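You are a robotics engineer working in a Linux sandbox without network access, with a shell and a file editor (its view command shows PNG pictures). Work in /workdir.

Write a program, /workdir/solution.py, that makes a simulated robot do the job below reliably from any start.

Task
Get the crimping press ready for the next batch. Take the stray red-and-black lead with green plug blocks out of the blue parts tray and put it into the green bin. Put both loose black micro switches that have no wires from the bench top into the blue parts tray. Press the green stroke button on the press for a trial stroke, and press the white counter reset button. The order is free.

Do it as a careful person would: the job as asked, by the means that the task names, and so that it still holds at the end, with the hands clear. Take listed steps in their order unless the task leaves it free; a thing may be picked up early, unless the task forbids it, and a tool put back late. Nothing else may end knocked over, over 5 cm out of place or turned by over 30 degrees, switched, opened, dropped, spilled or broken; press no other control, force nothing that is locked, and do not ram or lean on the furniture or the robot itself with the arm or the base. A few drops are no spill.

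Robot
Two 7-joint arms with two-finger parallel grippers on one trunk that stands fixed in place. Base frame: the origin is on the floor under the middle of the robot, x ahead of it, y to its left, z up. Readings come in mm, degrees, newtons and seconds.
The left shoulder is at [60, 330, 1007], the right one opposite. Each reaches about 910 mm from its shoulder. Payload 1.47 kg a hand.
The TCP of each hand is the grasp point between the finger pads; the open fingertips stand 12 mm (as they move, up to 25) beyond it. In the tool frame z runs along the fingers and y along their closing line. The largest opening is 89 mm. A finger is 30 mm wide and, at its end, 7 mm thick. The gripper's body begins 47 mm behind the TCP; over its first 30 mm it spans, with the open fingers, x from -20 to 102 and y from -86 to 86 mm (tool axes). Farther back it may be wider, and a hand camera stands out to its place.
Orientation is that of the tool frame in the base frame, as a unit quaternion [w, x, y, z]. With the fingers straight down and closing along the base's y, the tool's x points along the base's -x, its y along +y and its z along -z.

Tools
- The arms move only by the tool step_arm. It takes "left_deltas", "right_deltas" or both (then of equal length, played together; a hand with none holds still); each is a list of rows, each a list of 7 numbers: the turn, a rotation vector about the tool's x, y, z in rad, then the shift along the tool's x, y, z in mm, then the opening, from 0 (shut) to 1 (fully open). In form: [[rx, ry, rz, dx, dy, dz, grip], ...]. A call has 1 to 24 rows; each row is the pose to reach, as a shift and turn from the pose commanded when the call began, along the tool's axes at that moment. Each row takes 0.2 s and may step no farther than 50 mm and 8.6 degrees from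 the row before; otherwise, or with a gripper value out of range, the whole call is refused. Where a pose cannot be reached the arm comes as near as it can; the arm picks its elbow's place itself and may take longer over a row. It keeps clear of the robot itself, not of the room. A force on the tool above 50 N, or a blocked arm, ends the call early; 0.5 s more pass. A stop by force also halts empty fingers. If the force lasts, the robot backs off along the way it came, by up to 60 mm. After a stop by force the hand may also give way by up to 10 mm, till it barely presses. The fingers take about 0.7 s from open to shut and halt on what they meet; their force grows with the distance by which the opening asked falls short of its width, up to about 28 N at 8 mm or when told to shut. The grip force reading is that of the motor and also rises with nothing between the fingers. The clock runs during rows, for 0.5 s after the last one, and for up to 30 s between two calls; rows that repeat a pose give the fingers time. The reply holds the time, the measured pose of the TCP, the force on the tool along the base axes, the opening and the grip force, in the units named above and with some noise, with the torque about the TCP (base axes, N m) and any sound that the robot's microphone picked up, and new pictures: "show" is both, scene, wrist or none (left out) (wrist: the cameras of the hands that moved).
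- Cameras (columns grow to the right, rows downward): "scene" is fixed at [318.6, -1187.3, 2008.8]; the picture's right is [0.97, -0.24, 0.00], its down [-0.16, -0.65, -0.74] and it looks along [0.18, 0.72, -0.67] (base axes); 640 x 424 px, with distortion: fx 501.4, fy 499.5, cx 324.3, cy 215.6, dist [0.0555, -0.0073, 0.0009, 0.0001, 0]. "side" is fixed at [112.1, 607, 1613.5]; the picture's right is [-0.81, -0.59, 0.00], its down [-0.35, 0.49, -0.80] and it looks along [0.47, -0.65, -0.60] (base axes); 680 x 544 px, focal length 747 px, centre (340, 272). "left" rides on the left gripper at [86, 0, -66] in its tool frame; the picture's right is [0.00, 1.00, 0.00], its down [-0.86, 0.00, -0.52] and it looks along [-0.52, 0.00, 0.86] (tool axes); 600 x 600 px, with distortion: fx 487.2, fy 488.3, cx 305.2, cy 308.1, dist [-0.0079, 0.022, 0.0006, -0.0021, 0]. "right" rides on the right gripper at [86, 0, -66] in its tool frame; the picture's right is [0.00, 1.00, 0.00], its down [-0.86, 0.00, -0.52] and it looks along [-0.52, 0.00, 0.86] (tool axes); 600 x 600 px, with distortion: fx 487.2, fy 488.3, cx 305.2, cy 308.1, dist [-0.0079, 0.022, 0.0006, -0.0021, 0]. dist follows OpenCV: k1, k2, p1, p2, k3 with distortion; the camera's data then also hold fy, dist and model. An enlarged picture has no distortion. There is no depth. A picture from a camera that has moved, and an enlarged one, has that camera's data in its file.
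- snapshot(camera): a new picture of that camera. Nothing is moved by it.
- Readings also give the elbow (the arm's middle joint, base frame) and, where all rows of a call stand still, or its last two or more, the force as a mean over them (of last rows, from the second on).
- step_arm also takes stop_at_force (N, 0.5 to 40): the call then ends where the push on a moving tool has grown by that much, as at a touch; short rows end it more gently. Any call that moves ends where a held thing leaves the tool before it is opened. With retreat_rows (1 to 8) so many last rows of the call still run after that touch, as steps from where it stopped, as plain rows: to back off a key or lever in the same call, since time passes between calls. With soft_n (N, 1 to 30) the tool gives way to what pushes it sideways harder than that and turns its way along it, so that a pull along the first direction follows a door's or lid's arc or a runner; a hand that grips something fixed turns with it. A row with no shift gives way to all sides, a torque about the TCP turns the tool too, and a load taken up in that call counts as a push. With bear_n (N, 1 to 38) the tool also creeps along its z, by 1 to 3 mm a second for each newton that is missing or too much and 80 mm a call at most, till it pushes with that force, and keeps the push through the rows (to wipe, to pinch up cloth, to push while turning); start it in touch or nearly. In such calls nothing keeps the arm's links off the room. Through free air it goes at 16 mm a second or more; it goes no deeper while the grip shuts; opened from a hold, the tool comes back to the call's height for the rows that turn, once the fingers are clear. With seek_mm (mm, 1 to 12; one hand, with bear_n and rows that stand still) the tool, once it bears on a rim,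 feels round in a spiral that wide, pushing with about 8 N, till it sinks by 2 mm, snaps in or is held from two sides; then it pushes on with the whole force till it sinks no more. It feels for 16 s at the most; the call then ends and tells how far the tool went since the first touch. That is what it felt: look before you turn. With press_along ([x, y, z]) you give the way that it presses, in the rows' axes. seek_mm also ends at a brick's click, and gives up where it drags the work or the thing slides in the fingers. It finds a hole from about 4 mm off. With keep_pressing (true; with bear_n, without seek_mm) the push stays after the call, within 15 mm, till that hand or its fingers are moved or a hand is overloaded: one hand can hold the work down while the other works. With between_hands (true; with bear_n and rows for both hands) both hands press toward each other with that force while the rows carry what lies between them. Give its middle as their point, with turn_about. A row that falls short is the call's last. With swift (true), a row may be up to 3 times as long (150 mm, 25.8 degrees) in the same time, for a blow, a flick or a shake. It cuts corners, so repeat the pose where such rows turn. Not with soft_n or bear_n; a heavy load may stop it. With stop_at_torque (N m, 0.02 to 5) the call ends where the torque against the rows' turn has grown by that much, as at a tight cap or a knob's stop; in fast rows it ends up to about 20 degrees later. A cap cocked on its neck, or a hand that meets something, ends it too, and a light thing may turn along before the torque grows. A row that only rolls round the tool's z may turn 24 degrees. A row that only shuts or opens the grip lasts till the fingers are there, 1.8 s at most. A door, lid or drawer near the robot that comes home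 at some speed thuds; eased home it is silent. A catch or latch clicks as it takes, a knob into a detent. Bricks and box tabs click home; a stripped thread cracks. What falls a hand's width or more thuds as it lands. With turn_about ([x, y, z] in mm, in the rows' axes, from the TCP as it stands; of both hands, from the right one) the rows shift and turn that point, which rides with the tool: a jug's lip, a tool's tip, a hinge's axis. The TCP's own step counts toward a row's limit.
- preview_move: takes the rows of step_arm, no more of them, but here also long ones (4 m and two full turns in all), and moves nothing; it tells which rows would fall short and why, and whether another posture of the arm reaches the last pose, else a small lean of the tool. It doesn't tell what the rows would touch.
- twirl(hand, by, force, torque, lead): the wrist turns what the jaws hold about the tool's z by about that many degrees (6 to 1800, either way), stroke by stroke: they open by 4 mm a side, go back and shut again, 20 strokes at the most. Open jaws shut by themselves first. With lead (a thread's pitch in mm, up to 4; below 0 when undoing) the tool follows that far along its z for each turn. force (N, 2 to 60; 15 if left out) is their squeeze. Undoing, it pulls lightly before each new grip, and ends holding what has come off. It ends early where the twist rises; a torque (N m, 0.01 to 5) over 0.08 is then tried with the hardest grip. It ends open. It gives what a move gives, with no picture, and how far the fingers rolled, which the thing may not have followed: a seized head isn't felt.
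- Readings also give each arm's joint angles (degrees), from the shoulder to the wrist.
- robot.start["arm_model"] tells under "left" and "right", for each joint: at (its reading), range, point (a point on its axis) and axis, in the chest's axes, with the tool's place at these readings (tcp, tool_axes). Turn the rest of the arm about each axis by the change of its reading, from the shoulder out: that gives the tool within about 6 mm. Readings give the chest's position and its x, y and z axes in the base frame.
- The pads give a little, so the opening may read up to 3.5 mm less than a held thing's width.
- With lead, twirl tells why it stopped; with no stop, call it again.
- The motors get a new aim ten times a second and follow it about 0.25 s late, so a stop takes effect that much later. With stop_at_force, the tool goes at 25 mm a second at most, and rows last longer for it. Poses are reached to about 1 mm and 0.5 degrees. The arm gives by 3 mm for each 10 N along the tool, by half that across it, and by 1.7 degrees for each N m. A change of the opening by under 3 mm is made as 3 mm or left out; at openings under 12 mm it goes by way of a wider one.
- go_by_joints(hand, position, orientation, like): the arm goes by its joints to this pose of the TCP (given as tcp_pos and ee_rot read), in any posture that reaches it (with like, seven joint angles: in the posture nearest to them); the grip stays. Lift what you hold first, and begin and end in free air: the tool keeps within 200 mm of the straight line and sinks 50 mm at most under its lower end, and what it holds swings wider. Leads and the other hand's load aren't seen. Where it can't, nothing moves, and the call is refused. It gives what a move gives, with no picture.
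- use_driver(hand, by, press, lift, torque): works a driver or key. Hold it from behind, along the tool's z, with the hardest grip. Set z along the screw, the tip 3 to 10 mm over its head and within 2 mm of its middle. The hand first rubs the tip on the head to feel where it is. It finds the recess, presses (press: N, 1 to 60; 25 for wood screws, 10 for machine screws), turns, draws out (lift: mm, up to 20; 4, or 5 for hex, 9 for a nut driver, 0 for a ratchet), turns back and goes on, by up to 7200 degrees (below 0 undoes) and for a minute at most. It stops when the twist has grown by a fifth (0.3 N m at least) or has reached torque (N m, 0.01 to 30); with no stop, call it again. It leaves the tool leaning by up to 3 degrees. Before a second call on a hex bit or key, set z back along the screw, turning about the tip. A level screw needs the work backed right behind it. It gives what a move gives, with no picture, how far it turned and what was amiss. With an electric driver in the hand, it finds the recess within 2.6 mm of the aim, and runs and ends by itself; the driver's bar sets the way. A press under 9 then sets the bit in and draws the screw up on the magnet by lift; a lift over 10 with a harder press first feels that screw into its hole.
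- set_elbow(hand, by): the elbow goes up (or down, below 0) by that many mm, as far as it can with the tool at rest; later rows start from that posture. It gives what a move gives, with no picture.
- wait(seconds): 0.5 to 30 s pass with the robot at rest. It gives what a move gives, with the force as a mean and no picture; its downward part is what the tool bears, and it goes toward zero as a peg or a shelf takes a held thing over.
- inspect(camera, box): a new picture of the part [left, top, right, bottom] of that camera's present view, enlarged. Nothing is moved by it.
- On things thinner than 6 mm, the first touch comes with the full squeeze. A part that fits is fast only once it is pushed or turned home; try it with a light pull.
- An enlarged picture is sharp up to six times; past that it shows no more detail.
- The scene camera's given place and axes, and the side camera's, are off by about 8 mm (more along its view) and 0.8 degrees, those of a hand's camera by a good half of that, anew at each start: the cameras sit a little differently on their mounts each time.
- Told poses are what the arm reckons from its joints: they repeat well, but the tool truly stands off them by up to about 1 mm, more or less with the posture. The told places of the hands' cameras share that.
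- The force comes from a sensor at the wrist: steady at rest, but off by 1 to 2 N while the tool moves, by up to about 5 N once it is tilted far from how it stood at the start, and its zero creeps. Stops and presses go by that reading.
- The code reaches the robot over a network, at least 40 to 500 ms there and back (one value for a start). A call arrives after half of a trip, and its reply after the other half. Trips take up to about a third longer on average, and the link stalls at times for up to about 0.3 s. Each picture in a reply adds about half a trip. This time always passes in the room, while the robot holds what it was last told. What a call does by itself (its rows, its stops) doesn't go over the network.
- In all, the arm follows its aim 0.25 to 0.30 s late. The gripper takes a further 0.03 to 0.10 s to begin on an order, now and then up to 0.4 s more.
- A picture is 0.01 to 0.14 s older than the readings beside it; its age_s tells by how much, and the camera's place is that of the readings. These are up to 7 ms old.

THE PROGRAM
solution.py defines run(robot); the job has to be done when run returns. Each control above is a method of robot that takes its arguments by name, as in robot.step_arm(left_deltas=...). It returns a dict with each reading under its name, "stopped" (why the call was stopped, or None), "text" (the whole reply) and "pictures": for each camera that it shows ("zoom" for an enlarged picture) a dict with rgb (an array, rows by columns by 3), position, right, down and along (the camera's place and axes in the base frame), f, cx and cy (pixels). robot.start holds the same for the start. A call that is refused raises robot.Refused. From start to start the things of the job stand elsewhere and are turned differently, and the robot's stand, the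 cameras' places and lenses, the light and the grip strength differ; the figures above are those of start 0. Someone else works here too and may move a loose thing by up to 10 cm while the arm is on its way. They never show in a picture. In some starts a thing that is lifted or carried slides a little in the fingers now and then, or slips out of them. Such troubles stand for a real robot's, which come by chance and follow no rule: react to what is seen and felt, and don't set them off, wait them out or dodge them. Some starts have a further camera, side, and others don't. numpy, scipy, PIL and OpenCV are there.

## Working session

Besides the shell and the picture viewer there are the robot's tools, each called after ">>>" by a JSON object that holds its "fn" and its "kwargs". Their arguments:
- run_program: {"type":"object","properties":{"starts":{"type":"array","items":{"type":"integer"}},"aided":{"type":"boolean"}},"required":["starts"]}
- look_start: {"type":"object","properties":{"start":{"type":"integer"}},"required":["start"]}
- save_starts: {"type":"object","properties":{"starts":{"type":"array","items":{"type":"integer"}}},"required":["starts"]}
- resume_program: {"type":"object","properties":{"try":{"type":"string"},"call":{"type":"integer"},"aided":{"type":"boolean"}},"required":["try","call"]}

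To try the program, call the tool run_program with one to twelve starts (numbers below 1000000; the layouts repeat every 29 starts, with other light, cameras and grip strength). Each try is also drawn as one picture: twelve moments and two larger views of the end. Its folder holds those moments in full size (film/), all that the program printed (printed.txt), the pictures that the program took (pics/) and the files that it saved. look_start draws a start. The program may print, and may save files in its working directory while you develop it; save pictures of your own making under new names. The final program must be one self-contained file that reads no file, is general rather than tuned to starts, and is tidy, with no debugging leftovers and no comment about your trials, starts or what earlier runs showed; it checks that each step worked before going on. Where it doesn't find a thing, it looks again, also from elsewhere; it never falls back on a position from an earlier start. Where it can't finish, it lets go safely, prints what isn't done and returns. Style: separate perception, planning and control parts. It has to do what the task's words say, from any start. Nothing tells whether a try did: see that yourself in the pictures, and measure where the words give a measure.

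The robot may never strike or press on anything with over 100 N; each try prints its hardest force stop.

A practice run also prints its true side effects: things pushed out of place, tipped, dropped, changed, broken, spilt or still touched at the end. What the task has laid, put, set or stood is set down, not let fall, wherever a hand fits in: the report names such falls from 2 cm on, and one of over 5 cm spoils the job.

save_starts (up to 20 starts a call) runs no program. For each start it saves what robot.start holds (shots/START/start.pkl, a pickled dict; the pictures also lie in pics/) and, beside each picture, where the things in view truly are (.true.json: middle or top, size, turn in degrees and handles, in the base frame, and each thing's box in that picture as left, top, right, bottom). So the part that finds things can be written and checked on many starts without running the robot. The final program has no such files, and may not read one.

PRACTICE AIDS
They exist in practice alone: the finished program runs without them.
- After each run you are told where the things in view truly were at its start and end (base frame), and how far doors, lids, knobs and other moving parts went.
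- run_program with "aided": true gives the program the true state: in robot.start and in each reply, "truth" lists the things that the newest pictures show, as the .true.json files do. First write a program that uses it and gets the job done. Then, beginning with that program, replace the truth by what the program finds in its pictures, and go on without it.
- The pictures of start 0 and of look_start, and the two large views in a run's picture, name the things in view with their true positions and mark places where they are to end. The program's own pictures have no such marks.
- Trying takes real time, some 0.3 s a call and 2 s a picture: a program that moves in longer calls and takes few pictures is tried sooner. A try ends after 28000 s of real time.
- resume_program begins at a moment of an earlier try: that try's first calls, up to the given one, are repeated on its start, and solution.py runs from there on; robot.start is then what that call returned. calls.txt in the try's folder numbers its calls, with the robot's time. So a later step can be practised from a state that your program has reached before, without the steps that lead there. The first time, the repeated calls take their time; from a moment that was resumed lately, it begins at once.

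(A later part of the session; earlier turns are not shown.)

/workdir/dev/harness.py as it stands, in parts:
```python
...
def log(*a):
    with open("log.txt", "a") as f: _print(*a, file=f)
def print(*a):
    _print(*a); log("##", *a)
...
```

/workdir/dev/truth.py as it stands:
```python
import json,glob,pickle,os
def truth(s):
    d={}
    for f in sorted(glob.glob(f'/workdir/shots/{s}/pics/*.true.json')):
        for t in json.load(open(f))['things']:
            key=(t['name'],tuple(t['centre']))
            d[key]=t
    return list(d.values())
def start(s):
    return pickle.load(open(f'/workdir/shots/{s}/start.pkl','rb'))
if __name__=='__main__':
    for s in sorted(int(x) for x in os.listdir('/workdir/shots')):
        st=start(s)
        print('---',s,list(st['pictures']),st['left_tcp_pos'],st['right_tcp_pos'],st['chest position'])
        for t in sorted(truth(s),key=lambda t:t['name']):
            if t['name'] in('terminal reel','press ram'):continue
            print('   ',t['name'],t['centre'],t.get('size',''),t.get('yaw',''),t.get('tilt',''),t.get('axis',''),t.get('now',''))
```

>>> {"fn": "run_program", "kwargs": {"starts": [8,11,20,27,61,67,68,70,71,73,75,76]}}

```text
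start 8: the program ran to its end; ended at 286 s after 161 calls; force stops 0; side effects: none; picture: runs/008_start8/film.png
truly, at the start (base frame, mm): ferrite of the front lead middle [669.0, -19.0, 822.0], turned -73.0 degrees; parts bin middle [452.0, -551.0, 812.0], turned -59.0 degrees; spare micro switch middle [425.0, -103.0, 753.0], turned -26.0 degrees; parts tray middle [705.0, 11.0, 790.0], turned -78.0 degrees; spare micro switch middle [431.0, 3.0, 760.0], turned -114.0 degrees; stroke button middle [560.0, 248.0, 1128.0], slid to -0.0 (shut 0.0, open 4.0); counter reset button middle [560.0, 298.0, 1128.0], slid to -0.0 (shut 0.0, open 4.0); press power switch middle [556.0, 349.0, 1128.0], turned to 90.0 degrees (shut 0.0, open 90.0); terminal reel middle [519.0, 350.0, 1500.0], turned to 0.0 degrees (shut -190.0, open 360.0); press ram middle [569.0, 287.0, 944.0], slid to 0.0 (shut 0.0, open 30.0)
truly, at the end (base frame, mm): ferrite of the front lead middle [456.0, -553.0, 761.0], turned -160.0 degrees; parts bin middle [452.0, -551.0, 812.0], turned -59.0 degrees; spare micro switch middle [658.0, -72.0, 818.0], turned -26.0 degrees; parts tray middle [705.0, 11.0, 790.0], turned -78.0 degrees; spare micro switch middle [651.0, 36.0, 825.0], turned -174.0 degrees; stroke button middle [560.0, 248.0, 1128.0], slid to -0.0 (shut 0.0, open 4.0); counter reset button middle [560.0, 298.0, 1128.0], slid to -0.0 (shut 0.0, open 4.0); press power switch middle [556.0, 349.0, 1128.0], turned to 90.0 degrees (shut 0.0, open 90.0); terminal reel middle [519.0, 350.0, 1500.0], turned to 0.0 degrees (shut -190.0, open 360.0); press ram middle [569.0, 287.0, 944.0], slid to 0.0 (shut 0.0, open 30.0); check sheet middle [646.0, 465.0,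 951.0], turned -92.0 degrees
truly, parts that move: stroke button slides from 0 (shut) to 4 (open) mm: -0 at the start, -0 to 4 on the way, -0 at the end; counter reset button slides from 0 (shut) to 4 (open) mm: -0 at the start, -0 to 4 on the way, -0 at the end; press power switch turns from 0 (shut) to 90 (open) degrees: 90 at the start, 90 to 90 on the way, 90 at the end; terminal reel turns from -190 (shut) to 360 (open) degrees: 0 at the start, 0 to 0 on the way, 0 at the end; press ram slides from 0 (shut) to 30 (open) mm: 0 at the start, 0 to 0 on the way, 0 at the end; spent carrier strip turns from -25 (shut) to 40 (open) degrees: -23.7 at the start, -23.7 to -23.7 on the way, -23.7 at the end; ninth switch lever turns from 0 (shut) to 16 (open) degrees: -0 at the start, -0 to -0 on the way, -0 at the end; seventh switch lever turns from 0 (shut) to 16 (open) degrees: -0 at the start, -0 to -0 on the way, -0 at the end
The press is ready.

start 11: the program ran to its end; ended at 291 s after 156 calls; force stops 0; side effects: none; picture: runs/008_start11/film.png
truly, at the start (base frame, mm): ferrite of the front lead middle [719.0, -70.0, 822.0], turned -72.0 degrees; parts bin middle [523.0, -570.0, 812.0], turned 174.0 degrees; spare micro switch middle [433.0, -286.0, 753.0], turned -99.0 degrees; parts tray middle [755.0, -39.0, 790.0], turned -78.0 degrees; spare micro switch middle [668.0, -277.0, 753.0], turned -92.0 degrees; stroke button middle [610.0, 198.0, 1128.0], slid to -0.0 (shut 0.0, open 4.0); counter reset button middle [610.0, 248.0, 1128.0], slid to -0.0 (shut 0.0, open 4.0); press power switch middle [606.0, 299.0, 1128.0], turned to 90.0 degrees (shut 0.0, open 90.0); terminal reel middle [569.0, 300.0, 1500.0], turned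 to 0.0 degrees (shut -190.0, open 360.0)
truly, at the end (base frame, mm): ferrite of the front lead middle [519.0, -579.0, 761.0], turned 73.0 degrees; parts bin middle [523.0, -570.0, 812.0], turned 174.0 degrees; spare micro switch middle [703.0, -85.0, 818.0], turned -98.0 degrees; parts tray middle [755.0, -39.0, 790.0], turned -78.0 degrees; spare micro switch middle [717.0, -152.0, 818.0], turned -92.0 degrees; stroke button middle [610.0, 198.0, 1128.0], slid to -0.0 (shut 0.0, open 4.0); counter reset button middle [610.0, 248.0, 1128.0], slid to -0.0 (shut 0.0, open 4.0); press power switch middle [606.0, 299.0, 1128.0], turned to 90.0 degrees (shut 0.0, open 90.0); terminal reel middle [569.0, 300.0, 1500.0], turned to 0.0 degrees (shut -190.0, open 360.0); plug block middle [485.0, -482.0, 761.0], turned 94.0 degrees
truly, parts that move: stroke button slides from 0 (shut) to 4 (open) mm: -0 at the start, -0 to 4 on the way, -0 at the end; counter reset button slides from 0 (shut) to 4 (open) mm: -0 at the start, -0 to 4 on the way, -0 at the end; press power switch turns from 0 (shut) to 90 (open) degrees: 90 at the start, 90 to 90 on the way, 90 at the end; terminal reel turns from -190 (shut) to 360 (open) degrees: 0 at the start, 0 to 0 on the way, 0 at the end; press ram slides from 0 (shut) to 30 (open) mm: 0 at the start, 0 to 0 on the way, 0 at the end; sixteenth switch lever turns from 0 (shut) to 16 (open) degrees: -0 at the start, -0 to -0 on the way, -0 at the end; spent carrier strip turns from -25 (shut) to 40 (open) degrees: -23.7 at the start, -23.7 to -23.7 on the way, -23.7 at the end; ninth switch lever turns from 0 (shut) to 16 (open) degrees: -0 at the start, -0 to -0 on the way, -0 at the end
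The press is ready.

start 20: the program ran to its end; ended at 273 s after 142 calls; force stops 0; side effects: none; picture: runs/008_start20/film.png
truly, at the start (base frame, mm): ferrite of the front lead middle [723.0, -68.0, 822.0], turned -71.0 degrees; parts bin middle [504.0, -624.0, 812.0], turned -91.0 degrees; spare micro switch middle [430.0, -66.0, 753.0], turned 85.0 degrees; parts tray middle [755.0, -40.0, 790.0], turned -78.0 degrees; spare micro switch middle [612.0, -318.0, 753.0], turned 8.0 degrees; stroke button middle [610.0, 198.0, 1128.0], slid to -0.0 (shut 0.0, open 4.0); counter reset button middle [610.0, 248.0, 1128.0], slid to -0.0 (shut 0.0, open 4.0); press power switch middle [606.0, 299.0, 1128.0], turned to 90.0 degrees (shut 0.0, open 90.0); terminal reel middle [569.0, 300.0, 1500.0], turned to 0.0 degrees (shut -190.0, open 360.0)
truly, at the end (base frame, mm): ferrite of the front lead middle [516.0, -628.0, 761.0], turned 168.0 degrees; parts bin middle [504.0, -624.0, 812.0], turned -90.0 degrees; spare micro switch middle [698.0, -55.0, 818.0], turned 84.0 degrees; parts tray middle [755.0, -40.0, 790.0], turned -78.0 degrees; spare micro switch middle [718.0, -161.0, 818.0], turned 8.0 degrees; stroke button middle [610.0, 198.0, 1128.0], slid to -0.0 (shut 0.0, open 4.0); counter reset button middle [610.0, 248.0, 1128.0], slid to -0.0 (shut 0.0, open 4.0); press power switch middle [606.0, 299.0, 1128.0], turned to 90.0 degrees (shut 0.0, open 90.0); terminal reel middle [569.0, 300.0, 1500.0], turned to 0.0 degrees (shut -190.0, open 360.0)
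truly, parts that move: stroke button slides from 0 (shut) to 4 (open) mm: -0 at the start, -0 to 4 on the way, -0 at the end; counter reset button slides from 0 (shut) to 4 (open) mm: -0 at the start, -0 to 4 on the way, -0 at the end; press power switch turns from 0 (shut) to 90 (open) degrees: 90 at the start, 90 to 90 on the way, 90 at the end; terminal reel turns from -190 (shut) to 360 (open) degrees: 0 at the start, 0 to 0 on the way, 0 at the end; press ram slides from 0 (shut) to 30 (open) mm: 0 at the start, 0 to 0 on the way, 0 at the end; sixteenth switch lever turns from 0 (shut) to 16 (open) degrees: -0 at the start, -0 to -0 on the way, -0 at the end; spent carrier strip turns from -25 (shut) to 40 (open) degrees: -23.7 at the start, -23.7 to -23.7 on the way, -23.7 at the end; ninth switch lever turns from 0 (shut) to 16 (open) degrees: -0 at the start, -0 to -0 on the way, -0 at the end
The press is ready.

start 27: the program ran to its end; ended at 320 s after 150 calls; force stops 0; side effects: none; picture: runs/008_start27/film.png
truly, at the start (base frame, mm): ferrite of the front lead middle [732.0, -60.0, 822.0], turned -78.0 degrees; parts bin middle [539.0, -555.0, 812.0], turned 179.0 degrees; spare micro switch middle [442.0, -85.0, 753.0], turned 54.0 degrees; parts tray middle [755.0, -39.0, 790.0], turned -78.0 degrees; spare micro switch middle [452.0, -331.0, 753.0], turned -83.0 degrees; stroke button middle [610.0, 198.0, 1128.0], slid to -0.0 (shut 0.0, open 4.0); counter reset button middle [610.0, 248.0, 1128.0], slid to -0.0 (shut 0.0, open 4.0); press power switch middle [606.0, 299.0, 1128.0], turned to 90.0 degrees (shut 0.0, open 90.0); terminal reel middle [569.0, 300.0, 1500.0], turned to 0.0 degrees (shut -190.0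, open 360.0); press ram middle [619.0, 237.0, 944.0], slid to 0.0 (shut 0.0, open 30.0)
truly, at the end (base frame, mm): ferrite of the front lead middle [537.0, -557.0, 761.0], turned 77.0 degrees; parts bin middle [539.0, -555.0, 812.0], turned 179.0 degrees; spare micro switch middle [686.0, -22.0, 818.0], turned 54.0 degrees; parts tray middle [755.0, -39.0, 790.0], turned -78.0 degrees; spare micro switch middle [719.0, -159.0, 818.0], turned -82.0 degrees; stroke button middle [610.0, 198.0, 1128.0], slid to -0.0 (shut 0.0, open 4.0); counter reset button middle [610.0, 248.0, 1128.0], slid to -0.0 (shut 0.0, open 4.0); press power switch middle [606.0, 299.0, 1128.0], turned to 90.0 degrees (shut 0.0, open 90.0); terminal reel middle [569.0, 300.0, 1500.0], turned to 0.0 degrees (shut -190.0, open 360.0); plug block middle [496.0, -463.0, 761.0], turned 98.0 degrees
truly, parts that move: stroke button slides from 0 (shut) to 4 (open) mm: -0 at the start, -0 to 4 on the way, -0 at the end; counter reset button slides from 0 (shut) to 4 (open) mm: -0 at the start, -0 to 4 on the way, -0 at the end; press power switch turns from 0 (shut) to 90 (open) degrees: 90 at the start, 90 to 90 on the way, 90 at the end; terminal reel turns from -190 (shut) to 360 (open) degrees: 0 at the start, 0 to 0 on the way, 0 at the end; press ram slides from 0 (shut) to 30 (open) mm: 0 at the start, 0 to 0 on the way, 0 at the end; sixteenth switch lever turns from 0 (shut) to 16 (open) degrees: -0 at the start, -0 to -0 on the way, -0 at the end; spent carrier strip turns from -25 (shut) to 40 (open) degrees: -23.7 at the start, -23.7 to -23.7 on the way, -23.7 at the end; ninth switch lever turns from 0 (shut) to 16 (open) degrees: -0 at the start, -0 to -0 on the way, -0 at the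 end
The press is ready.

start 61: the program ran to its end; ended at 292 s after 154 calls; force stops 0; side effects: none; picture: runs/008_start61/film.png
truly, at the start (base frame, mm): ferrite of the front lead middle [723.0, -19.0, 822.0], turned -71.0 degrees; parts bin middle [513.0, -557.0, 812.0], turned -162.0 degrees; spare micro switch middle [602.0, -340.0, 753.0], turned -93.0 degrees; parts tray middle [755.0, 11.0, 790.0], turned -78.0 degrees; spare micro switch middle [552.0, -335.0, 753.0], turned 147.0 degrees; stroke button middle [610.0, 248.0, 1128.0], slid to -0.0 (shut 0.0, open 4.0); terminal reel middle [569.0, 350.0, 1500.0], turned to 0.0 degrees (shut -190.0, open 360.0); press power switch middle [606.0, 349.0, 1128.0], turned to 90.0 degrees (shut 0.0, open 90.0)
truly, at the end (base frame, mm): ferrite of the front lead middle [512.0, -558.0, 761.0], turned 97.0 degrees; parts bin middle [513.0, -557.0, 812.0], turned -162.0 degrees; spare micro switch middle [752.0, -64.0, 818.0], turned -92.0 degrees; parts tray middle [755.0, 11.0, 790.0], turned -78.0 degrees; spare micro switch middle [720.0, -109.0, 818.0], turned 147.0 degrees; stroke button middle [610.0, 248.0, 1128.0], slid to -0.0 (shut 0.0, open 4.0); counter reset button middle [610.0, 298.0, 1128.0], slid to -0.0 (shut 0.0, open 4.0); press power switch middle [606.0, 349.0, 1128.0], turned to 90.0 degrees (shut 0.0, open 90.0); terminal reel middle [569.0, 350.0, 1500.0], turned to 0.0 degrees (shut -190.0, open 360.0); plug block middle [441.0, -483.0, 761.0], turned 118.0 degrees; plug block middle [459.0, -493.0, 758.0], turned 143.0 degrees; press ram middle [619.0, 287.0, 944.0], slid to 0.0 (shut 0.0, open 30.0)
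truly, parts that move: stroke button slides from 0 (shut) to 4 (open) mm: -0 at the start, -0 to 4 on the way, -0 at the end; terminal reel turns from -190 (shut) to 360 (open) degrees: 0 at the start, 0 to 0 on the way, 0 at the end; press power switch turns from 0 (shut) to 90 (open) degrees: 90 at the start, 90 to 90 on the way, 90 at the end; press ram slides from 0 (shut) to 30 (open) mm: 0 at the start, 0 to 0 on the way, 0 at the end; counter reset button slides from 0 (shut) to 4 (open) mm: -0 at the start, -0 to 4 on the way, -0 at the end; sixteenth switch lever turns from 0 (shut) to 16 (open) degrees: -0 at the start, -0 to -0 on the way, -0 at the end; spent carrier strip turns from -25 (shut) to 40 (open) degrees: -23.7 at the start, -23.7 to -23.7 on the way, -23.7 at the end; ninth switch lever turns from 0 (shut) to 16 (open) degrees: -0 at the start, -0 to -0 on the way, -0 at the end
The press is ready.

start 67: the program ran to its end; ended at 281 s after 153 calls; force stops 0; side effects: none; picture: runs/008_start67/film.png
truly, at the start (base frame, mm): ferrite of the front lead middle [672.0, -69.0, 822.0], turned -71.0 degrees; parts bin middle [446.0, -437.0, 812.0], turned -90.0 degrees; spare micro switch middle [370.0, -163.0, 753.0], turned -79.0 degrees; parts tray middle [704.0, -39.0, 790.0], turned -79.0 degrees; spare micro switch middle [409.0, -302.0, 753.0], turned 103.0 degrees; stroke button middle [560.0, 198.0, 1128.0], slid to -0.0 (shut 0.0, open 4.0); counter reset button middle [560.0, 248.0, 1128.0], slid to -0.0 (shut 0.0, open 4.0); press power switch middle [556.0, 299.0, 1128.0], turned to 90.0 degrees (shut 0.0, open 90.0); terminal reel middle [519.0, 300.0, 1500.0], turned to 0.0 degrees (shut -190.0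, open 360.0); press ram middle [569.0, 237.0, 944.0], slid to 0.0 (shut 0.0, open 30.0)
truly, at the end (base frame, mm): ferrite of the front lead middle [448.0, -438.0, 761.0], turned 169.0 degrees; parts bin middle [446.0, -437.0, 812.0], turned -90.0 degrees; spare micro switch middle [660.0, -123.0, 818.0], turned -80.0 degrees; parts tray middle [704.0, -39.0, 790.0], turned -79.0 degrees; spare micro switch middle [709.0, -163.0, 818.0], turned 105.0 degrees; stroke button middle [560.0, 198.0, 1128.0], slid to -0.0 (shut 0.0, open 4.0); counter reset button middle [560.0, 248.0, 1128.0], slid to -0.0 (shut 0.0, open 4.0); press power switch middle [556.0, 299.0, 1128.0], turned to 90.0 degrees (shut 0.0, open 90.0); terminal reel middle [519.0, 300.0, 1500.0], turned to 0.0 degrees (shut -190.0, open 360.0); red wire middle [405.0, -445.0, 758.0]; black wire middle [401.0, -457.0, 758.0]; plug block middle [370.0, -467.0, 758.0], turned -145.0 degrees; plug block middle [355.0, -482.0, 761.0], turned -170.0 degrees; black wire middle [484.0, -455.0, 759.0]; press ram middle [569.0, 237.0, 944.0], slid to 0.0 (shut 0.0, open 30.0); red wire middle [489.0, -451.0, 758.0]
truly, parts that move: stroke button slides from 0 (shut) to 4 (open) mm: -0 at the start, -0 to 4 on the way, -0 at the end; counter reset button slides from 0 (shut) to 4 (open) mm: -0 at the start, -0 to 4 on the way, -0 at the end; press power switch turns from 0 (shut) to 90 (open) degrees: 90 at the start, 90 to 90 on the way, 90 at the end; terminal reel turns from -190 (shut) to 360 (open) degrees: 0 at the start, 0 to 0 on the way, 0 at the end; press ram slides from 0 (shut) to 30 (open) mm: 0 at the start, 0 to 0 on the way, 0 at the end; spent carrier strip turns from -25 (shut) to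 40 (open) degrees: -23.7 at the start, -23.7 to -23.7 on the way, -23.7 at the end; ninth switch lever turns from 0 (shut) to 16 (open) degrees: -0 at the start, -0 to -0 on the way, -0 at the end; seventh switch lever turns from 0 (shut) to 16 (open) degrees: -0 at the start, -0 to -0 on the way, -0 at the end
The press is ready.

start 68: the program ran to its end; ended at 308 s after 151 calls; force stops 0; side effects: none; picture: runs/008_start68/film.png
truly, at the start (base frame, mm): ferrite of the front lead middle [727.0, -73.0, 822.0], turned -67.0 degrees; parts bin middle [509.0, -517.0, 812.0], turned 64.0 degrees; spare micro switch middle [596.0, -310.0, 753.0], turned 24.0 degrees; parts tray middle [755.0, -39.0, 790.0], turned -78.0 degrees; spare micro switch middle [446.0, -205.0, 753.0], turned 134.0 degrees; stroke button middle [610.0, 198.0, 1128.0], slid to -0.0 (shut 0.0, open 4.0); counter reset button middle [610.0, 248.0, 1128.0], slid to -0.0 (shut 0.0, open 4.0); press power switch middle [606.0, 299.0, 1128.0], turned to 90.0 degrees (shut 0.0, open 90.0); terminal reel middle [569.0, 300.0, 1500.0], turned to 0.0 degrees (shut -190.0, open 360.0); press ram middle [619.0, 237.0, 944.0], slid to 0.0 (shut 0.0, open 30.0)
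truly, at the end (base frame, mm): ferrite of the front lead middle [498.0, -513.0, 761.0], turned -38.0 degrees; parts bin middle [509.0, -517.0, 812.0], turned 64.0 degrees; spare micro switch middle [703.0, -90.0, 818.0], turned 24.0 degrees; parts tray middle [755.0, -39.0, 790.0], turned -78.0 degrees; spare micro switch middle [720.0, -161.0, 818.0], turned 134.0 degrees; stroke button middle [610.0, 198.0, 1128.0], slid to -0.0 (shut 0.0, open 4.0); counter reset button middle [610.0, 248.0, 1128.0], slid to -0.0 (shut 0.0, open 4.0); press power switch middle [606.0, 299.0, 1128.0], turned to 90.0 degrees (shut 0.0, open 90.0); red wire end of the front lead middle [439.0, -460.0, 755.0], turned 151.0 degrees; terminal reel middle [569.0, 300.0, 1500.0], turned to 0.0 degrees (shut -190.0, open 360.0); black wire end of the front lead middle [459.0, -449.0, 755.0], turned 120.0 degrees; black wire middle [474.0, -481.0, 759.0]; red wire middle [468.0, -483.0, 758.0]
truly, parts that move: stroke button slides from 0 (shut) to 4 (open) mm: -0 at the start, -0 to 4 on the way, -0 at the end; counter reset button slides from 0 (shut) to 4 (open) mm: -0 at the start, -0 to 4 on the way, -0 at the end; press power switch turns from 0 (shut) to 90 (open) degrees: 90 at the start, 90 to 90 on the way, 90 at the end; terminal reel turns from -190 (shut) to 360 (open) degrees: 0 at the start, 0 to 0 on the way, 0 at the end; press ram slides from 0 (shut) to 30 (open) mm: 0 at the start, 0 to 0 on the way, 0 at the end; sixteenth switch lever turns from 0 (shut) to 16 (open) degrees: -0 at the start, -0 to -0 on the way, -0 at the end; spent carrier strip turns from -25 (shut) to 40 (open) degrees: -23.7 at the start, -23.7 to -23.7 on the way, -23.7 at the end; ninth switch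 lever turns from 0 (shut) to 16 (open) degrees: -0 at the start, -0 to -0 on the way, -0 at the end
The press is ready.

start 70: the program ran to its end; ended at 320 s after 159 calls; force stops 0; side effects: none; picture: runs/008_start70/film.png
truly, at the start (base frame, mm): ferrite of the front lead middle [674.0, -68.0, 822.0], turned -72.0 degrees; parts bin middle [529.0, -599.0, 812.0], turned -170.0 degrees; spare micro switch middle [478.0, -200.0, 753.0], turned -82.0 degrees; parts tray middle [705.0, -39.0, 790.0], turned -78.0 degrees; spare micro switch middle [620.0, -387.0, 753.0], turned -51.0 degrees; stroke button middle [560.0, 198.0, 1128.0], slid to -0.0 (shut 0.0, open 4.0); counter reset button middle [560.0, 248.0, 1128.0], slid to -0.0 (shut 0.0, open 4.0); press power switch middle [556.0, 299.0, 1128.0], turned to 90.0 degrees (shut 0.0, open 90.0); terminal reel middle [519.0, 300.0, 1500.0], turned to 0.0 degrees (shut -190.0, open 360.0); press ram middle [569.0, 237.0, 944.0], slid to 0.0 (shut 0.0, open 30.0)
truly, at the end (base frame, mm): ferrite of the front lead middle [526.0, -607.0, 761.0], turned 88.0 degrees; parts bin middle [529.0, -599.0, 812.0], turned -170.0 degrees; spare micro switch middle [654.0, -86.0, 818.0], turned -82.0 degrees; parts tray middle [705.0, -39.0, 790.0], turned -78.0 degrees; spare micro switch middle [667.0, -158.0, 818.0], turned -52.0 degrees; stroke button middle [560.0, 198.0, 1128.0], slid to -0.0 (shut 0.0, open 4.0); counter reset button middle [560.0, 248.0, 1128.0], slid to -0.0 (shut 0.0, open 4.0); press power switch middle [556.0, 299.0, 1128.0], turned to 90.0 degrees (shut 0.0, open 90.0); terminal reel middle [519.0, 300.0, 1500.0], turned to 0.0 degrees (shut -190.0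, open 360.0); press ram middle [569.0, 237.0, 944.0], slid to 0.0 (shut 0.0, open 30.0)
truly, parts that move: stroke button slides from 0 (shut) to 4 (open) mm: -0 at the start, -0 to 4 on the way, -0 at the end; counter reset button slides from 0 (shut) to 4 (open) mm: -0 at the start, -0 to 4 on the way, -0 at the end; press power switch turns from 0 (shut) to 90 (open) degrees: 90 at the start, 90 to 90 on the way, 90 at the end; terminal reel turns from -190 (shut) to 360 (open) degrees: 0 at the start, 0 to 0 on the way, 0 at the end; press ram slides from 0 (shut) to 30 (open) mm: 0 at the start, 0 to 0 on the way, 0 at the end; spent carrier strip turns from -25 (shut) to 40 (open) degrees: -23.7 at the start, -23.7 to -23.7 on the way, -23.7 at the end; ninth switch lever turns from 0 (shut) to 16 (open) degrees: -0 at the start, -0 to -0 on the way, -0 at the end; seventh switch lever turns from 0 (shut) to 16 (open) degrees: -0 at the start, -0 to -0 on the way, -0 at the end
The press is ready.

start 71: the program ran to its end; ended at 303 s after 153 calls; force stops 0; side effects: none; picture: runs/008_start71/film.png
truly, at the start (base frame, mm): ferrite of the front lead middle [775.0, -115.0, 822.0], turned -72.0 degrees; parts bin middle [604.0, -660.0, 812.0], turned 8.0 degrees; spare micro switch middle [548.0, -469.0, 753.0], turned 167.0 degrees; parts tray middle [805.0, -89.0, 790.0], turned -78.0 degrees; spare micro switch middle [556.0, -396.0, 753.0], turned 64.0 degrees; stroke button middle [660.0, 148.0, 1128.0], slid to -0.0 (shut 0.0, open 4.0); counter reset button middle [660.0, 198.0, 1128.0], slid to -0.0 (shut 0.0, open 4.0); press power switch middle [656.0, 249.0, 1128.0], turned to 90.0 degrees (shut 0.0, open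 90.0); terminal reel middle [619.0, 250.0, 1500.0], turned to 0.0 degrees (shut -190.0, open 360.0)
truly, at the end (base frame, mm): ferrite of the front lead middle [601.0, -646.0, 761.0], turned -94.0 degrees; parts bin middle [604.0, -660.0, 812.0], turned 8.0 degrees; spare micro switch middle [769.0, -208.0, 818.0], turned 168.0 degrees; parts tray middle [805.0, -89.0, 790.0], turned -78.0 degrees; spare micro switch middle [753.0, -137.0, 818.0], turned 64.0 degrees; stroke button middle [660.0, 148.0, 1128.0], slid to -0.0 (shut 0.0, open 4.0); counter reset button middle [660.0, 198.0, 1128.0], slid to -0.0 (shut 0.0, open 4.0); press power switch middle [656.0, 249.0, 1128.0], turned to 90.0 degrees (shut 0.0, open 90.0)
truly, parts that move: stroke button slides from 0 (shut) to 4 (open) mm: -0 at the start, -0 to 4 on the way, -0 at the end; counter reset button slides from 0 (shut) to 4 (open) mm: -0 at the start, -0 to 4 on the way, -0 at the end; press power switch turns from 0 (shut) to 90 (open) degrees: 90 at the start, 90 to 90 on the way, 90 at the end; terminal reel turns from -190 (shut) to 360 (open) degrees: 0 at the start, 0 to 0 on the way, 0 at the end; press ram slides from 0 (shut) to 30 (open) mm: 0 at the start, 0 to 0 on the way, 0 at the end; sixteenth switch lever turns from 0 (shut) to 16 (open) degrees: -0 at the start, -0 to -0 on the way, -0 at the end; spent carrier strip turns from -25 (shut) to 40 (open) degrees: -23.7 at the start, -23.7 to -23.7 on the way, -23.7 at the end; ninth switch lever turns from 0 (shut) to 16 (open) degrees: -0 at the start, -0 to -0 on the way, -0 at the end
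The press is ready.

start 73: the program ran to its end; ended at 288 s after 145 calls; force stops 0; side effects: none; picture: runs/008_start73/film.png
truly, at the start (base frame, mm): ferrite of the front lead middle [788.0, -58.0, 822.0], turned -77.0 degrees; parts bin middle [567.0, -381.0, 812.0], turned 90.0 degrees; spare micro switch middle [532.0, -201.0, 753.0], turned -10.0 degrees; parts tray middle [805.0, -39.0, 790.0], turned -78.0 degrees; spare micro switch middle [516.0, -246.0, 753.0], turned 57.0 degrees; stroke button middle [660.0, 198.0, 1128.0], slid to -0.0 (shut 0.0, open 4.0); counter reset button middle [660.0, 248.0, 1128.0], slid to -0.0 (shut 0.0, open 4.0); terminal reel middle [619.0, 300.0, 1500.0], turned to 0.0 degrees (shut -190.0, open 360.0); press power switch middle [656.0, 299.0, 1128.0], turned to 90.0 degrees (shut 0.0, open 90.0)
truly, at the end (base frame, mm): ferrite of the front lead middle [574.0, -386.0, 761.0], turned 168.0 degrees; parts bin middle [567.0, -381.0, 813.0], turned 90.0 degrees; spare micro switch middle [754.0, -91.0, 818.0], turned -10.0 degrees; parts tray middle [805.0, -39.0, 790.0], turned -78.0 degrees; spare micro switch middle [762.0, -170.0, 818.0], turned 58.0 degrees; stroke button middle [660.0, 198.0, 1128.0], slid to -0.0 (shut 0.0, open 4.0); counter reset button middle [660.0, 248.0, 1128.0], slid to -0.0 (shut 0.0, open 4.0); press power switch middle [656.0, 299.0, 1128.0], turned to 90.0 degrees (shut 0.0, open 90.0); plug block middle [480.0, -427.0, 761.0], turned -172.0 degrees; plug block middle [495.0, -414.0, 758.0], turned -146.0 degrees; black wire middle [526.0, -404.0, 758.0]; red wire middle [531.0, -392.0, 758.0]
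truly, parts that move: stroke button slides from 0 (shut) to 4 (open) mm: -0 at the start, -0 to 4 on the way, -0 at the end; counter reset button slides from 0 (shut) to 4 (open) mm: -0 at the start, -0 to 4 on the way, -0 at the end; terminal reel turns from -190 (shut) to 360 (open) degrees: 0 at the start, 0 to 0 on the way, 0 at the end; press power switch turns from 0 (shut) to 90 (open) degrees: 90 at the start, 90 to 90 on the way, 90 at the end; press ram slides from 0 (shut) to 30 (open) mm: 0 at the start, 0 to 0 on the way, 0 at the end; spent carrier strip turns from -25 (shut) to 40 (open) degrees: -23.7 at the start, -23.7 to -23.7 on the way, -23.7 at the end; ninth switch lever turns from 0 (shut) to 16 (open) degrees: -0 at the start, -0 to -0 on the way, -0 at the end; seventh switch lever turns from 0 (shut) to 16 (open) degrees: -0 at the start, -0 to -0 on the way, -0 at the end
The press is ready.

start 75: the program ran to its end; ended at 291 s after 156 calls; force stops 0; side effects: none; picture: runs/008_start75/film.png
truly, at the start (base frame, mm): ferrite of the front lead middle [771.0, -71.0, 822.0], turned -67.0 degrees; parts bin middle [573.0, -563.0, 812.0], turned -169.0 degrees; spare micro switch middle [624.0, -276.0, 753.0], turned -106.0 degrees; parts tray middle [805.0, -39.0, 790.0], turned -78.0 degrees; spare micro switch middle [705.0, -294.0, 753.0], turned 31.0 degrees; stroke button middle [660.0, 198.0, 1128.0], slid to -0.0 (shut 0.0, open 4.0); counter reset button middle [660.0, 248.0, 1128.0], slid to -0.0 (shut 0.0, open 4.0); press power switch middle [656.0, 299.0, 1128.0], turned to 90.0 degrees (shut 0.0, open 90.0); terminal reel middle [619.0, 300.0, 1500.0], turned to 0.0 degrees (shut -190.0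, open 360.0); press ram middle [669.0, 237.0, 944.0], slid to 0.0 (shut 0.0, open 30.0)
truly, at the end (base frame, mm): ferrite of the front lead middle [569.0, -549.0, 761.0], turned -91.0 degrees; parts bin middle [573.0, -563.0, 812.0], turned -169.0 degrees; spare micro switch middle [753.0, -85.0, 818.0], turned -106.0 degrees; parts tray middle [805.0, -39.0, 790.0], turned -78.0 degrees; spare micro switch middle [775.0, -154.0, 818.0], turned 30.0 degrees; stroke button middle [660.0, 198.0, 1128.0], slid to -0.0 (shut 0.0, open 4.0); counter reset button middle [660.0, 248.0, 1128.0], slid to -0.0 (shut 0.0, open 4.0); press power switch middle [656.0, 299.0, 1128.0], turned to 90.0 degrees (shut 0.0, open 90.0)
truly, parts that move: stroke button slides from 0 (shut) to 4 (open) mm: -0 at the start, -0 to 4 on the way, -0 at the end; counter reset button slides from 0 (shut) to 4 (open) mm: -0 at the start, -0 to 4 on the way, -0 at the end; press power switch turns from 0 (shut) to 90 (open) degrees: 90 at the start, 90 to 90 on the way, 90 at the end; terminal reel turns from -190 (shut) to 360 (open) degrees: 0 at the start, 0 to 0 on the way, 0 at the end; press ram slides from 0 (shut) to 30 (open) mm: 0 at the start, 0 to 0 on the way, 0 at the end; sixteenth switch lever turns from 0 (shut) to 16 (open) degrees: -0 at the start, -0 to -0 on the way, -0 at the end; spent carrier strip turns from -25 (shut) to 40 (open) degrees: -23.7 at the start, -23.7 to -23.7 on the way, -23.7 at the end; ninth switch lever turns from 0 (shut) to 16 (open) degrees: -0 at the start, -0 to -0 on the way, -0 at the end
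The press is ready.

start 76: the program ran to its end; ended at 275 s after 152 calls; force stops 0; side effects: none; picture: runs/008_start76/film.png
truly, at the start (base frame, mm): ferrite of the front lead middle [726.0, -17.0, 822.0], turned -72.0 degrees; parts bin middle [566.0, -452.0, 812.0], turned -177.0 degrees; spare micro switch middle [423.0, -254.0, 753.0], turned -16.0 degrees; parts tray middle [755.0, 11.0, 790.0], turned -78.0 degrees; spare micro switch middle [635.0, -268.0, 753.0], turned 77.0 degrees; stroke button middle [610.0, 248.0, 1128.0], slid to -0.0 (shut 0.0, open 4.0); counter reset button middle [610.0, 298.0, 1128.0], slid to -0.0 (shut 0.0, open 4.0); press power switch middle [606.0, 349.0, 1128.0], turned to 90.0 degrees (shut 0.0, open 90.0); terminal reel middle [569.0, 350.0, 1500.0], turned to 0.0 degrees (shut -190.0, open 360.0); press ram middle [619.0, 287.0, 944.0], slid to 0.0 (shut 0.0, open 30.0)
truly, at the end (base frame, mm): ferrite of the front lead middle [563.0, -456.0, 761.0], turned 81.0 degrees; parts bin middle [566.0, -452.0, 812.0], turned -177.0 degrees; spare micro switch middle [702.0, -39.0, 818.0], turned -15.0 degrees; parts tray middle [755.0, 11.0, 790.0], turned -78.0 degrees; spare micro switch middle [718.0, -118.0, 818.0], turned 78.0 degrees; stroke button middle [610.0, 248.0, 1128.0], slid to -0.0 (shut 0.0, open 4.0); counter reset button middle [610.0, 298.0, 1128.0], slid to -0.0 (shut 0.0, open 4.0); press power switch middle [606.0, 349.0, 1128.0], turned to 90.0 degrees (shut 0.0, open 90.0); terminal reel middle [569.0, 350.0, 1500.0], turned to 0.0 degrees (shut -190.0, open 360.0); plug block middle [515.0, -365.0, 761.0], turned 103.0 degrees; plug block middle [530.0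, -380.0, 758.0], turned 129.0 degrees; black wire middle [542.0, -410.0, 758.0]; press ram middle [619.0, 287.0, 944.0], slid to 0.0 (shut 0.0, open 30.0)
truly, parts that move: stroke button slides from 0 (shut) to 4 (open) mm: -0 at the start, -0 to 4 on the way, -0 at the end; counter reset button slides from 0 (shut) to 4 (open) mm: -0 at the start, -0 to 4 on the way, -0 at the end; press power switch turns from 0 (shut) to 90 (open) degrees: 90 at the start, 90 to 90 on the way, 90 at the end; terminal reel turns from -190 (shut) to 360 (open) degrees: 0 at the start, 0 to 0 on the way, 0 at the end; press ram slides from 0 (shut) to 30 (open) mm: 0 at the start, 0 to 0 on the way, 0 at the end; sixteenth switch lever turns from 0 (shut) to 16 (open) degrees: -0 at the start, -0 to -0 on the way, -0 at the end; spent carrier strip turns from -25 (shut) to 40 (open) degrees: -23.7 at the start, -23.7 to -23.7 on the way, -23.7 at the end; ninth switch lever turns from 0 (shut) to 16 (open) degrees: -0 at the start, -0 to -0 on the way, -0 at the end
The press is ready.
```

```bash
cd /workdir
mkdir -p backup && cp -r src backup/008 && python3 dev/summ.py 008
```

```text
== 008_start11
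   e1059 L749.4 @841 w16.3 @782 zzz SG lean[ 0. -0.] o32.3 w20.3 c s0.78 @775 w20.4 @841 zzz SG lean[0. 0.] o32.3 w20.3 c s0.79 @775 w20.4 @841 The press is ready.
== 008_start20
   e1058 L752.1 @840 w16.5 @782 zz SG lean[0. 0.] o32.3 w20.3 c s0.61 @775 w20.5 @841 zz SG lean[0. 0.] o32.3 w20.3 c s0.72 @774 w20.5 @841 The press is ready.
== 008_start27
   e1037 L745.9 @841 w16.4 @781 zzzz SG lean[0. 0.] o27.3 w20.3 c s0.72 @777 w20.4 @843 zz SG lean[-0.  0.] o32.3 w20.3 c s0.65 @775 w20.4 @841 The press is ready.
== 008_start61
   e995 L758.1 @842 w16.9 @782 zz SG lean[0. 0.] o32.3 w20.3 c s0.75 @775 w20.5 @841 zzz SG lean[0. 0.] o32.3 w20.3 c s0.79 @775 w20.5 @842 The press is ready.
== 008_start67
   e1055 L754.4 @840 w16.0 @781 zzz SG lean[-0.  0.] o32.3 w20.3 c s0.79 @775 w20.4 @840 zzz SG lean[-0.  0.] o32.3 w20.3 c s0.76 @774 w20.4 @840 The press is ready.
== 008_start68
   e1041 L746.3 @841 w16.4 @780 zz SG lean[0. 0.] o32.3 w20.3 c s0.77 @775 w20.3 @841 zzz SG lean[0. 0.] o32.3 w20.3 c s0.66 @775 w20.3 @841 The press is ready.
== 008_start70
   e1053 L758.2 @839 w16.1 @782 zzz SG lean[0. 0.] o32.3 w20.3 c s0.81 @774 w20.5 @840 zz SG lean[-0.  0.] o32.3 w20.3 c s0.78 @774 w20.5 @840 The press is ready.
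== 008_start71
   e1073 L749.6 @843 w16.8 @782 zz SG lean[0. 0.] o32.3 w20.3 c s0.75 @775 w20.4 @843 zzzz SG lean[0. 0.] o32.3 w20.3 c s0.54 @775 w20.4 @843 The press is ready.
== 008_start73
   e1056 L744.0 @844 w17.8 @843 @783 zzzz SG lean[0. 0.] o32.3 w20.3 c s0.74 @775 w20.3 @843 zz SG lean[0. 0.] o32.3 w20.3 c s0.77 @775 w20.3 @843 The press is ready.
== 008_start75
   e1049 L749.3 @842 w17.6 @841 @780 zz SG lean[0. 0.] o32.3 w20.3 c s0.66 @774 w20.5 @842 zzzz SG lean[0. 0.] o32.3 w20.3 c s0.77 @774 w20.5 @842 The press is ready.
== 008_start76
   e992 L749.9 @842 w16.8 @783 zz SG lean[0. 0.] o32.3 w20.3 c s0.63 @775 w20.3 @841 zzzz SG lean[0. 0.] o32.3 w20.3 c s0.74 @775 w20.3 @843 The press is ready.
== 008_start8
   e987 L756.4 @840 w16.0 @780 zzzz SG lean[0. 0.] o32.3 w20.3 c s0.62 @775 w20.3 @841 zzzzzzz SG lean[0. 0.] o37.3 w25.3 c s0.55 @776 w6.8 @842 The press is ready.
```

View /workdir/runs/008_start73/film.png

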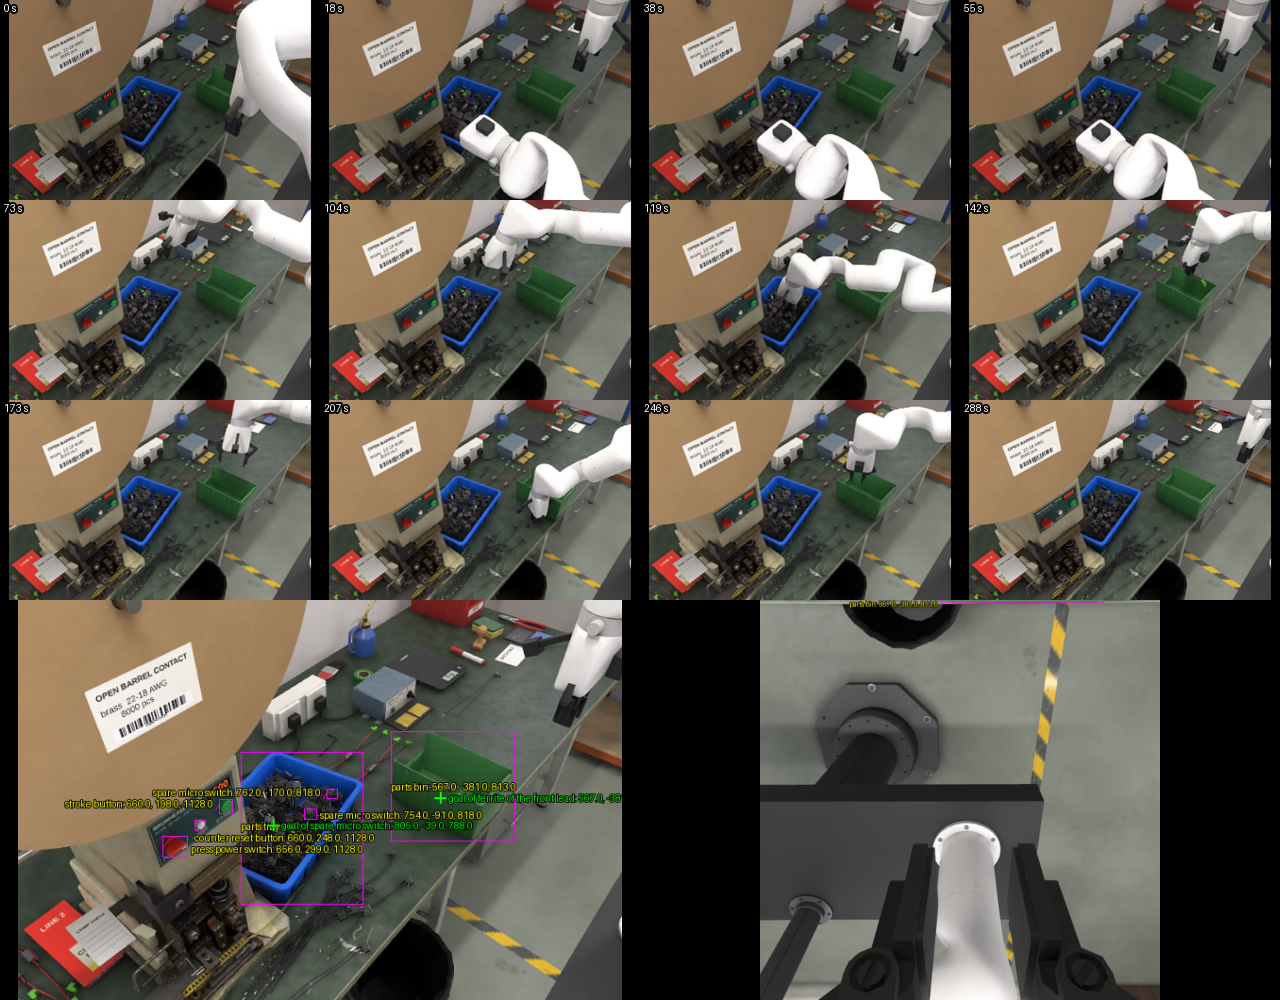

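```bash
cd /workdir/dev && cat > t_moved.py <<'E'
import glob,re,sys,numpy as np
from truth import truth
for d in sorted(sum([glob.glob(f'/workdir/runs/{r}*') for r in sys.argv[1:]],[])):
    s=int(d.split('start')[-1]); T=truth(s%29)
    L=open(d+'/log.txt').read().split('\n')
    def pos(l): return np.array([float(x) for x in re.search(r'\[([^\[\]]*)\]',l).group(1).split()])
    def dist(p,name): 
        c=[np.linalg.norm((p-t['centre'])[:2]) for t in T if name in t['name']]
        return round(min(c)) if c else None
    sw=[dist(pos(l),'spare') for l in L if l.startswith('> seen_again') and '[' in l or l.startswith('> confirmed') and '[' in l]
    fe=[dist(pos(l),'ferrite of the front') for l in L if l.startswith('> plan_lead_grasp') and '[' in l]
    bn=[dist(pos(l),'parts ') for l in L if l.startswith('> find_container') and '[' in l]
    print(d.split('/')[-1],sw,fe,bn[:4])
E
python3 t_moved.py 006 007 008
```

```text
006_start0 [1, 1] [2, 4] [2, 0]
006_start5 [2, 1] [9, 9] [3, 1]
007_start1 [1, 1] [6, 3] [1, 1]
007_start11 [4] [3, 5] [0, 1, 2, 1]
007_start14 [3, 3] [3, 2] [2, 1]
007_start16 [1, 2] [10, 10] [1, 1]
007_start2 [2, 1] [3, 2] [2, 2]
007_start20 [2, 2, 2, 1, 2, 2, 3, 3] [2, 2] [3, 1, 2, 2]
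007_start21 [2, 1, 67] [4, 3] [2, 1, 1, 1]
007_start22 [1, 2] [4, 4] [1, 0]
007_start27 [1, 2, 2, 3, 4, 124] [2, 3] [2, 0, 1, 3]
007_start4 [3, 2] [4, 3] [3, 1]
007_start7 [1, 6] [4, 1] [2, 1, 3]
007_start8 [2] [1, 2] [2, 1, 3, 0]
008_start11 [1, 1] [3, 4] [2, 1]
008_start20 [1, 2] [2, 4] [2, 1]
008_start27 [2, 1] [2, 4] [2, 0]
008_start61 [1, 2] [6, 4] [4, 1]
008_start67 [1, 2] [4, 6] [1, 2]
008_start68 [1, 0] [7, 2] [3, 0]
008_start70 [1, 2] [21, 18] [1, 2]
008_start71 [1, 2] [4, 6] [4, 1]
008_start73 [1, 1] [15, 14] [3, 1]
008_start75 [0, 1] [15, 13] [1, 1]
008_start76 [1, 2] [4, 7] [4, 1]
008_start8 [2, 2] [2, 3] [1, 0]
```

```bash
cd /workdir && for s in 70 73 75; do echo == $s; grep -n -E 'plan_lead_grasp' -B1 runs/008_start$s/log.txt | cut -c1-150; python3 - <<E
import sys; sys.path.insert(0,'dev')
from truth import truth
print([t['centre'] for t in truth($s%29) if 'ferrite of the front' in t['name']])
E
done; sed -n '/plan_lead_grasp/,/plan_into_bin/p' runs/008_start70/log.txt | cut -c1-170 | head -30
```

```text
== 70
89-> leads_near 0.3s []0
90:> plan_lead_grasp 0.1s [671.7 -68.8 848. ] y107 lean[-0.  0.] o27.0 w16.0
--
94-> leads_near 0.2s [[674.1 -67.2 830.2] -72.6 s0.74 n92]1
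95:> plan_lead_grasp 0.1s [674.1 -67.2 848. ] y107 lean[-0.  0.] o27.0 w16.0
[[688.0, -56.0, 822.0]]
== 73
82-> leads_near 0.3s []0
83:> plan_lead_grasp 0.1s [782.6 -60.1 838.5] y103 lean[15.6  3.6] o27.0 w16.0
--
87-> leads_near 0.2s [[791.3 -64.3 816. ] -77.7 s0.55 n79]1
88:> plan_lead_grasp 0.1s [785.  -65.7 838.5] y102 lean[15.6  3.4] o27.0 w16.0
[[771.0, -69.0, 822.0]]
== 75
86-> leads_near 0.3s []0
87:> plan_lead_grasp 0.1s [766.8 -73.9 842.3] y-68 lean[9.3 3.8] o27.0 w16.0
--
92-> leads_near 0.2s [[769.4 -68.5 821.3] -66.6 s0.58 n172]1
93:> plan_lead_grasp 0.1s [766.  -70.  842.3] y-67 lean[9.2 4. ] o27.0 w16.0
[[778.0, -64.0, 822.0]]
> plan_lead_grasp 0.1s [671.7 -68.8 848. ] y107 lean[-0.  0.] o27.0 w16.0
  r t111 n3 [ 609.2  -62.7 1105.6] y143 l14 m1.7 [171 -56 -89  45 -52 109 -97] F [ 0.2 -0.1 -0.2] w26.9 e [ 309 -316 1170]  
  r t113 n8 [672.  -68.2 908.4] y107 l0 m0.8 [ 169  -66 -103   61  -62   90  -60] F [ 0.1 -0.1  0.2] w26.9 e [ 338 -330 1115]  
  look 18
> leads_near 0.2s [[674.1 -67.2 830.2] -72.6 s0.74 n92]1
> plan_lead_grasp 0.1s [674.1 -67.2 848. ] y107 lean[-0.  0.] o27.0 w16.0
  r t115 n3 [673.9 -67.7 865.6] y108 l0 m0.7 [ 169  -69 -105   64  -65   87  -59] F [0.2 0.2 0.1] w26.9 e [ 343 -336 1100]  
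  r t121 n24 [674.1 -66.7 838.6] y107 l0 m1.2 [ 168  -71 -106   65  -66   84  -58] F [ 0.2 -0.8  1.6] w26.9 e [ 346 -338 1089]  
  r t122 n3 [673.9 -66.3 838.6] y107 l0 m4.7 [ 168  -71 -106   65  -66   84  -58] F [-0.3  0.2  0.7] w26.9 e [ 346 -338 1089]  STOP
  r t123 n3 [674.1 -66.6 838.6] y107 l0 m0.6 [ 168  -71 -106   65  -66   84  -58] F [-0.2  0.   0.3] w26.9 e [ 346 -338 1089]  
  r t126 n7 [674.2 -66.8 839. ] y107 l0 m0.8 [ 168  -71 -106   65  -66   84  -58] F [ 0.1 -0.1  0. ] w16.1 e [ 346 -338 1088]  
  r t128 n7 [674.1 -67.7 853. ] y107 l0 m0.9 [ 168  -70 -106   64  -65   86  -59] F [ 0.1 -0.1 -0.3] w16.1 e [ 345 -337 1094]  
  r t130 n4 [673.7 -67.3 907.7] y108 l0 m0.5 [ 170  -66 -104   59  -63   91  -61] F [ 0.1 -0.1 -0.3] w16.1 e [ 338 -326 1113]  
> plan_into_bin 3.4s [ 527.4 -599.3  790.1] y268 lean[ -0.4 -12. ]
```

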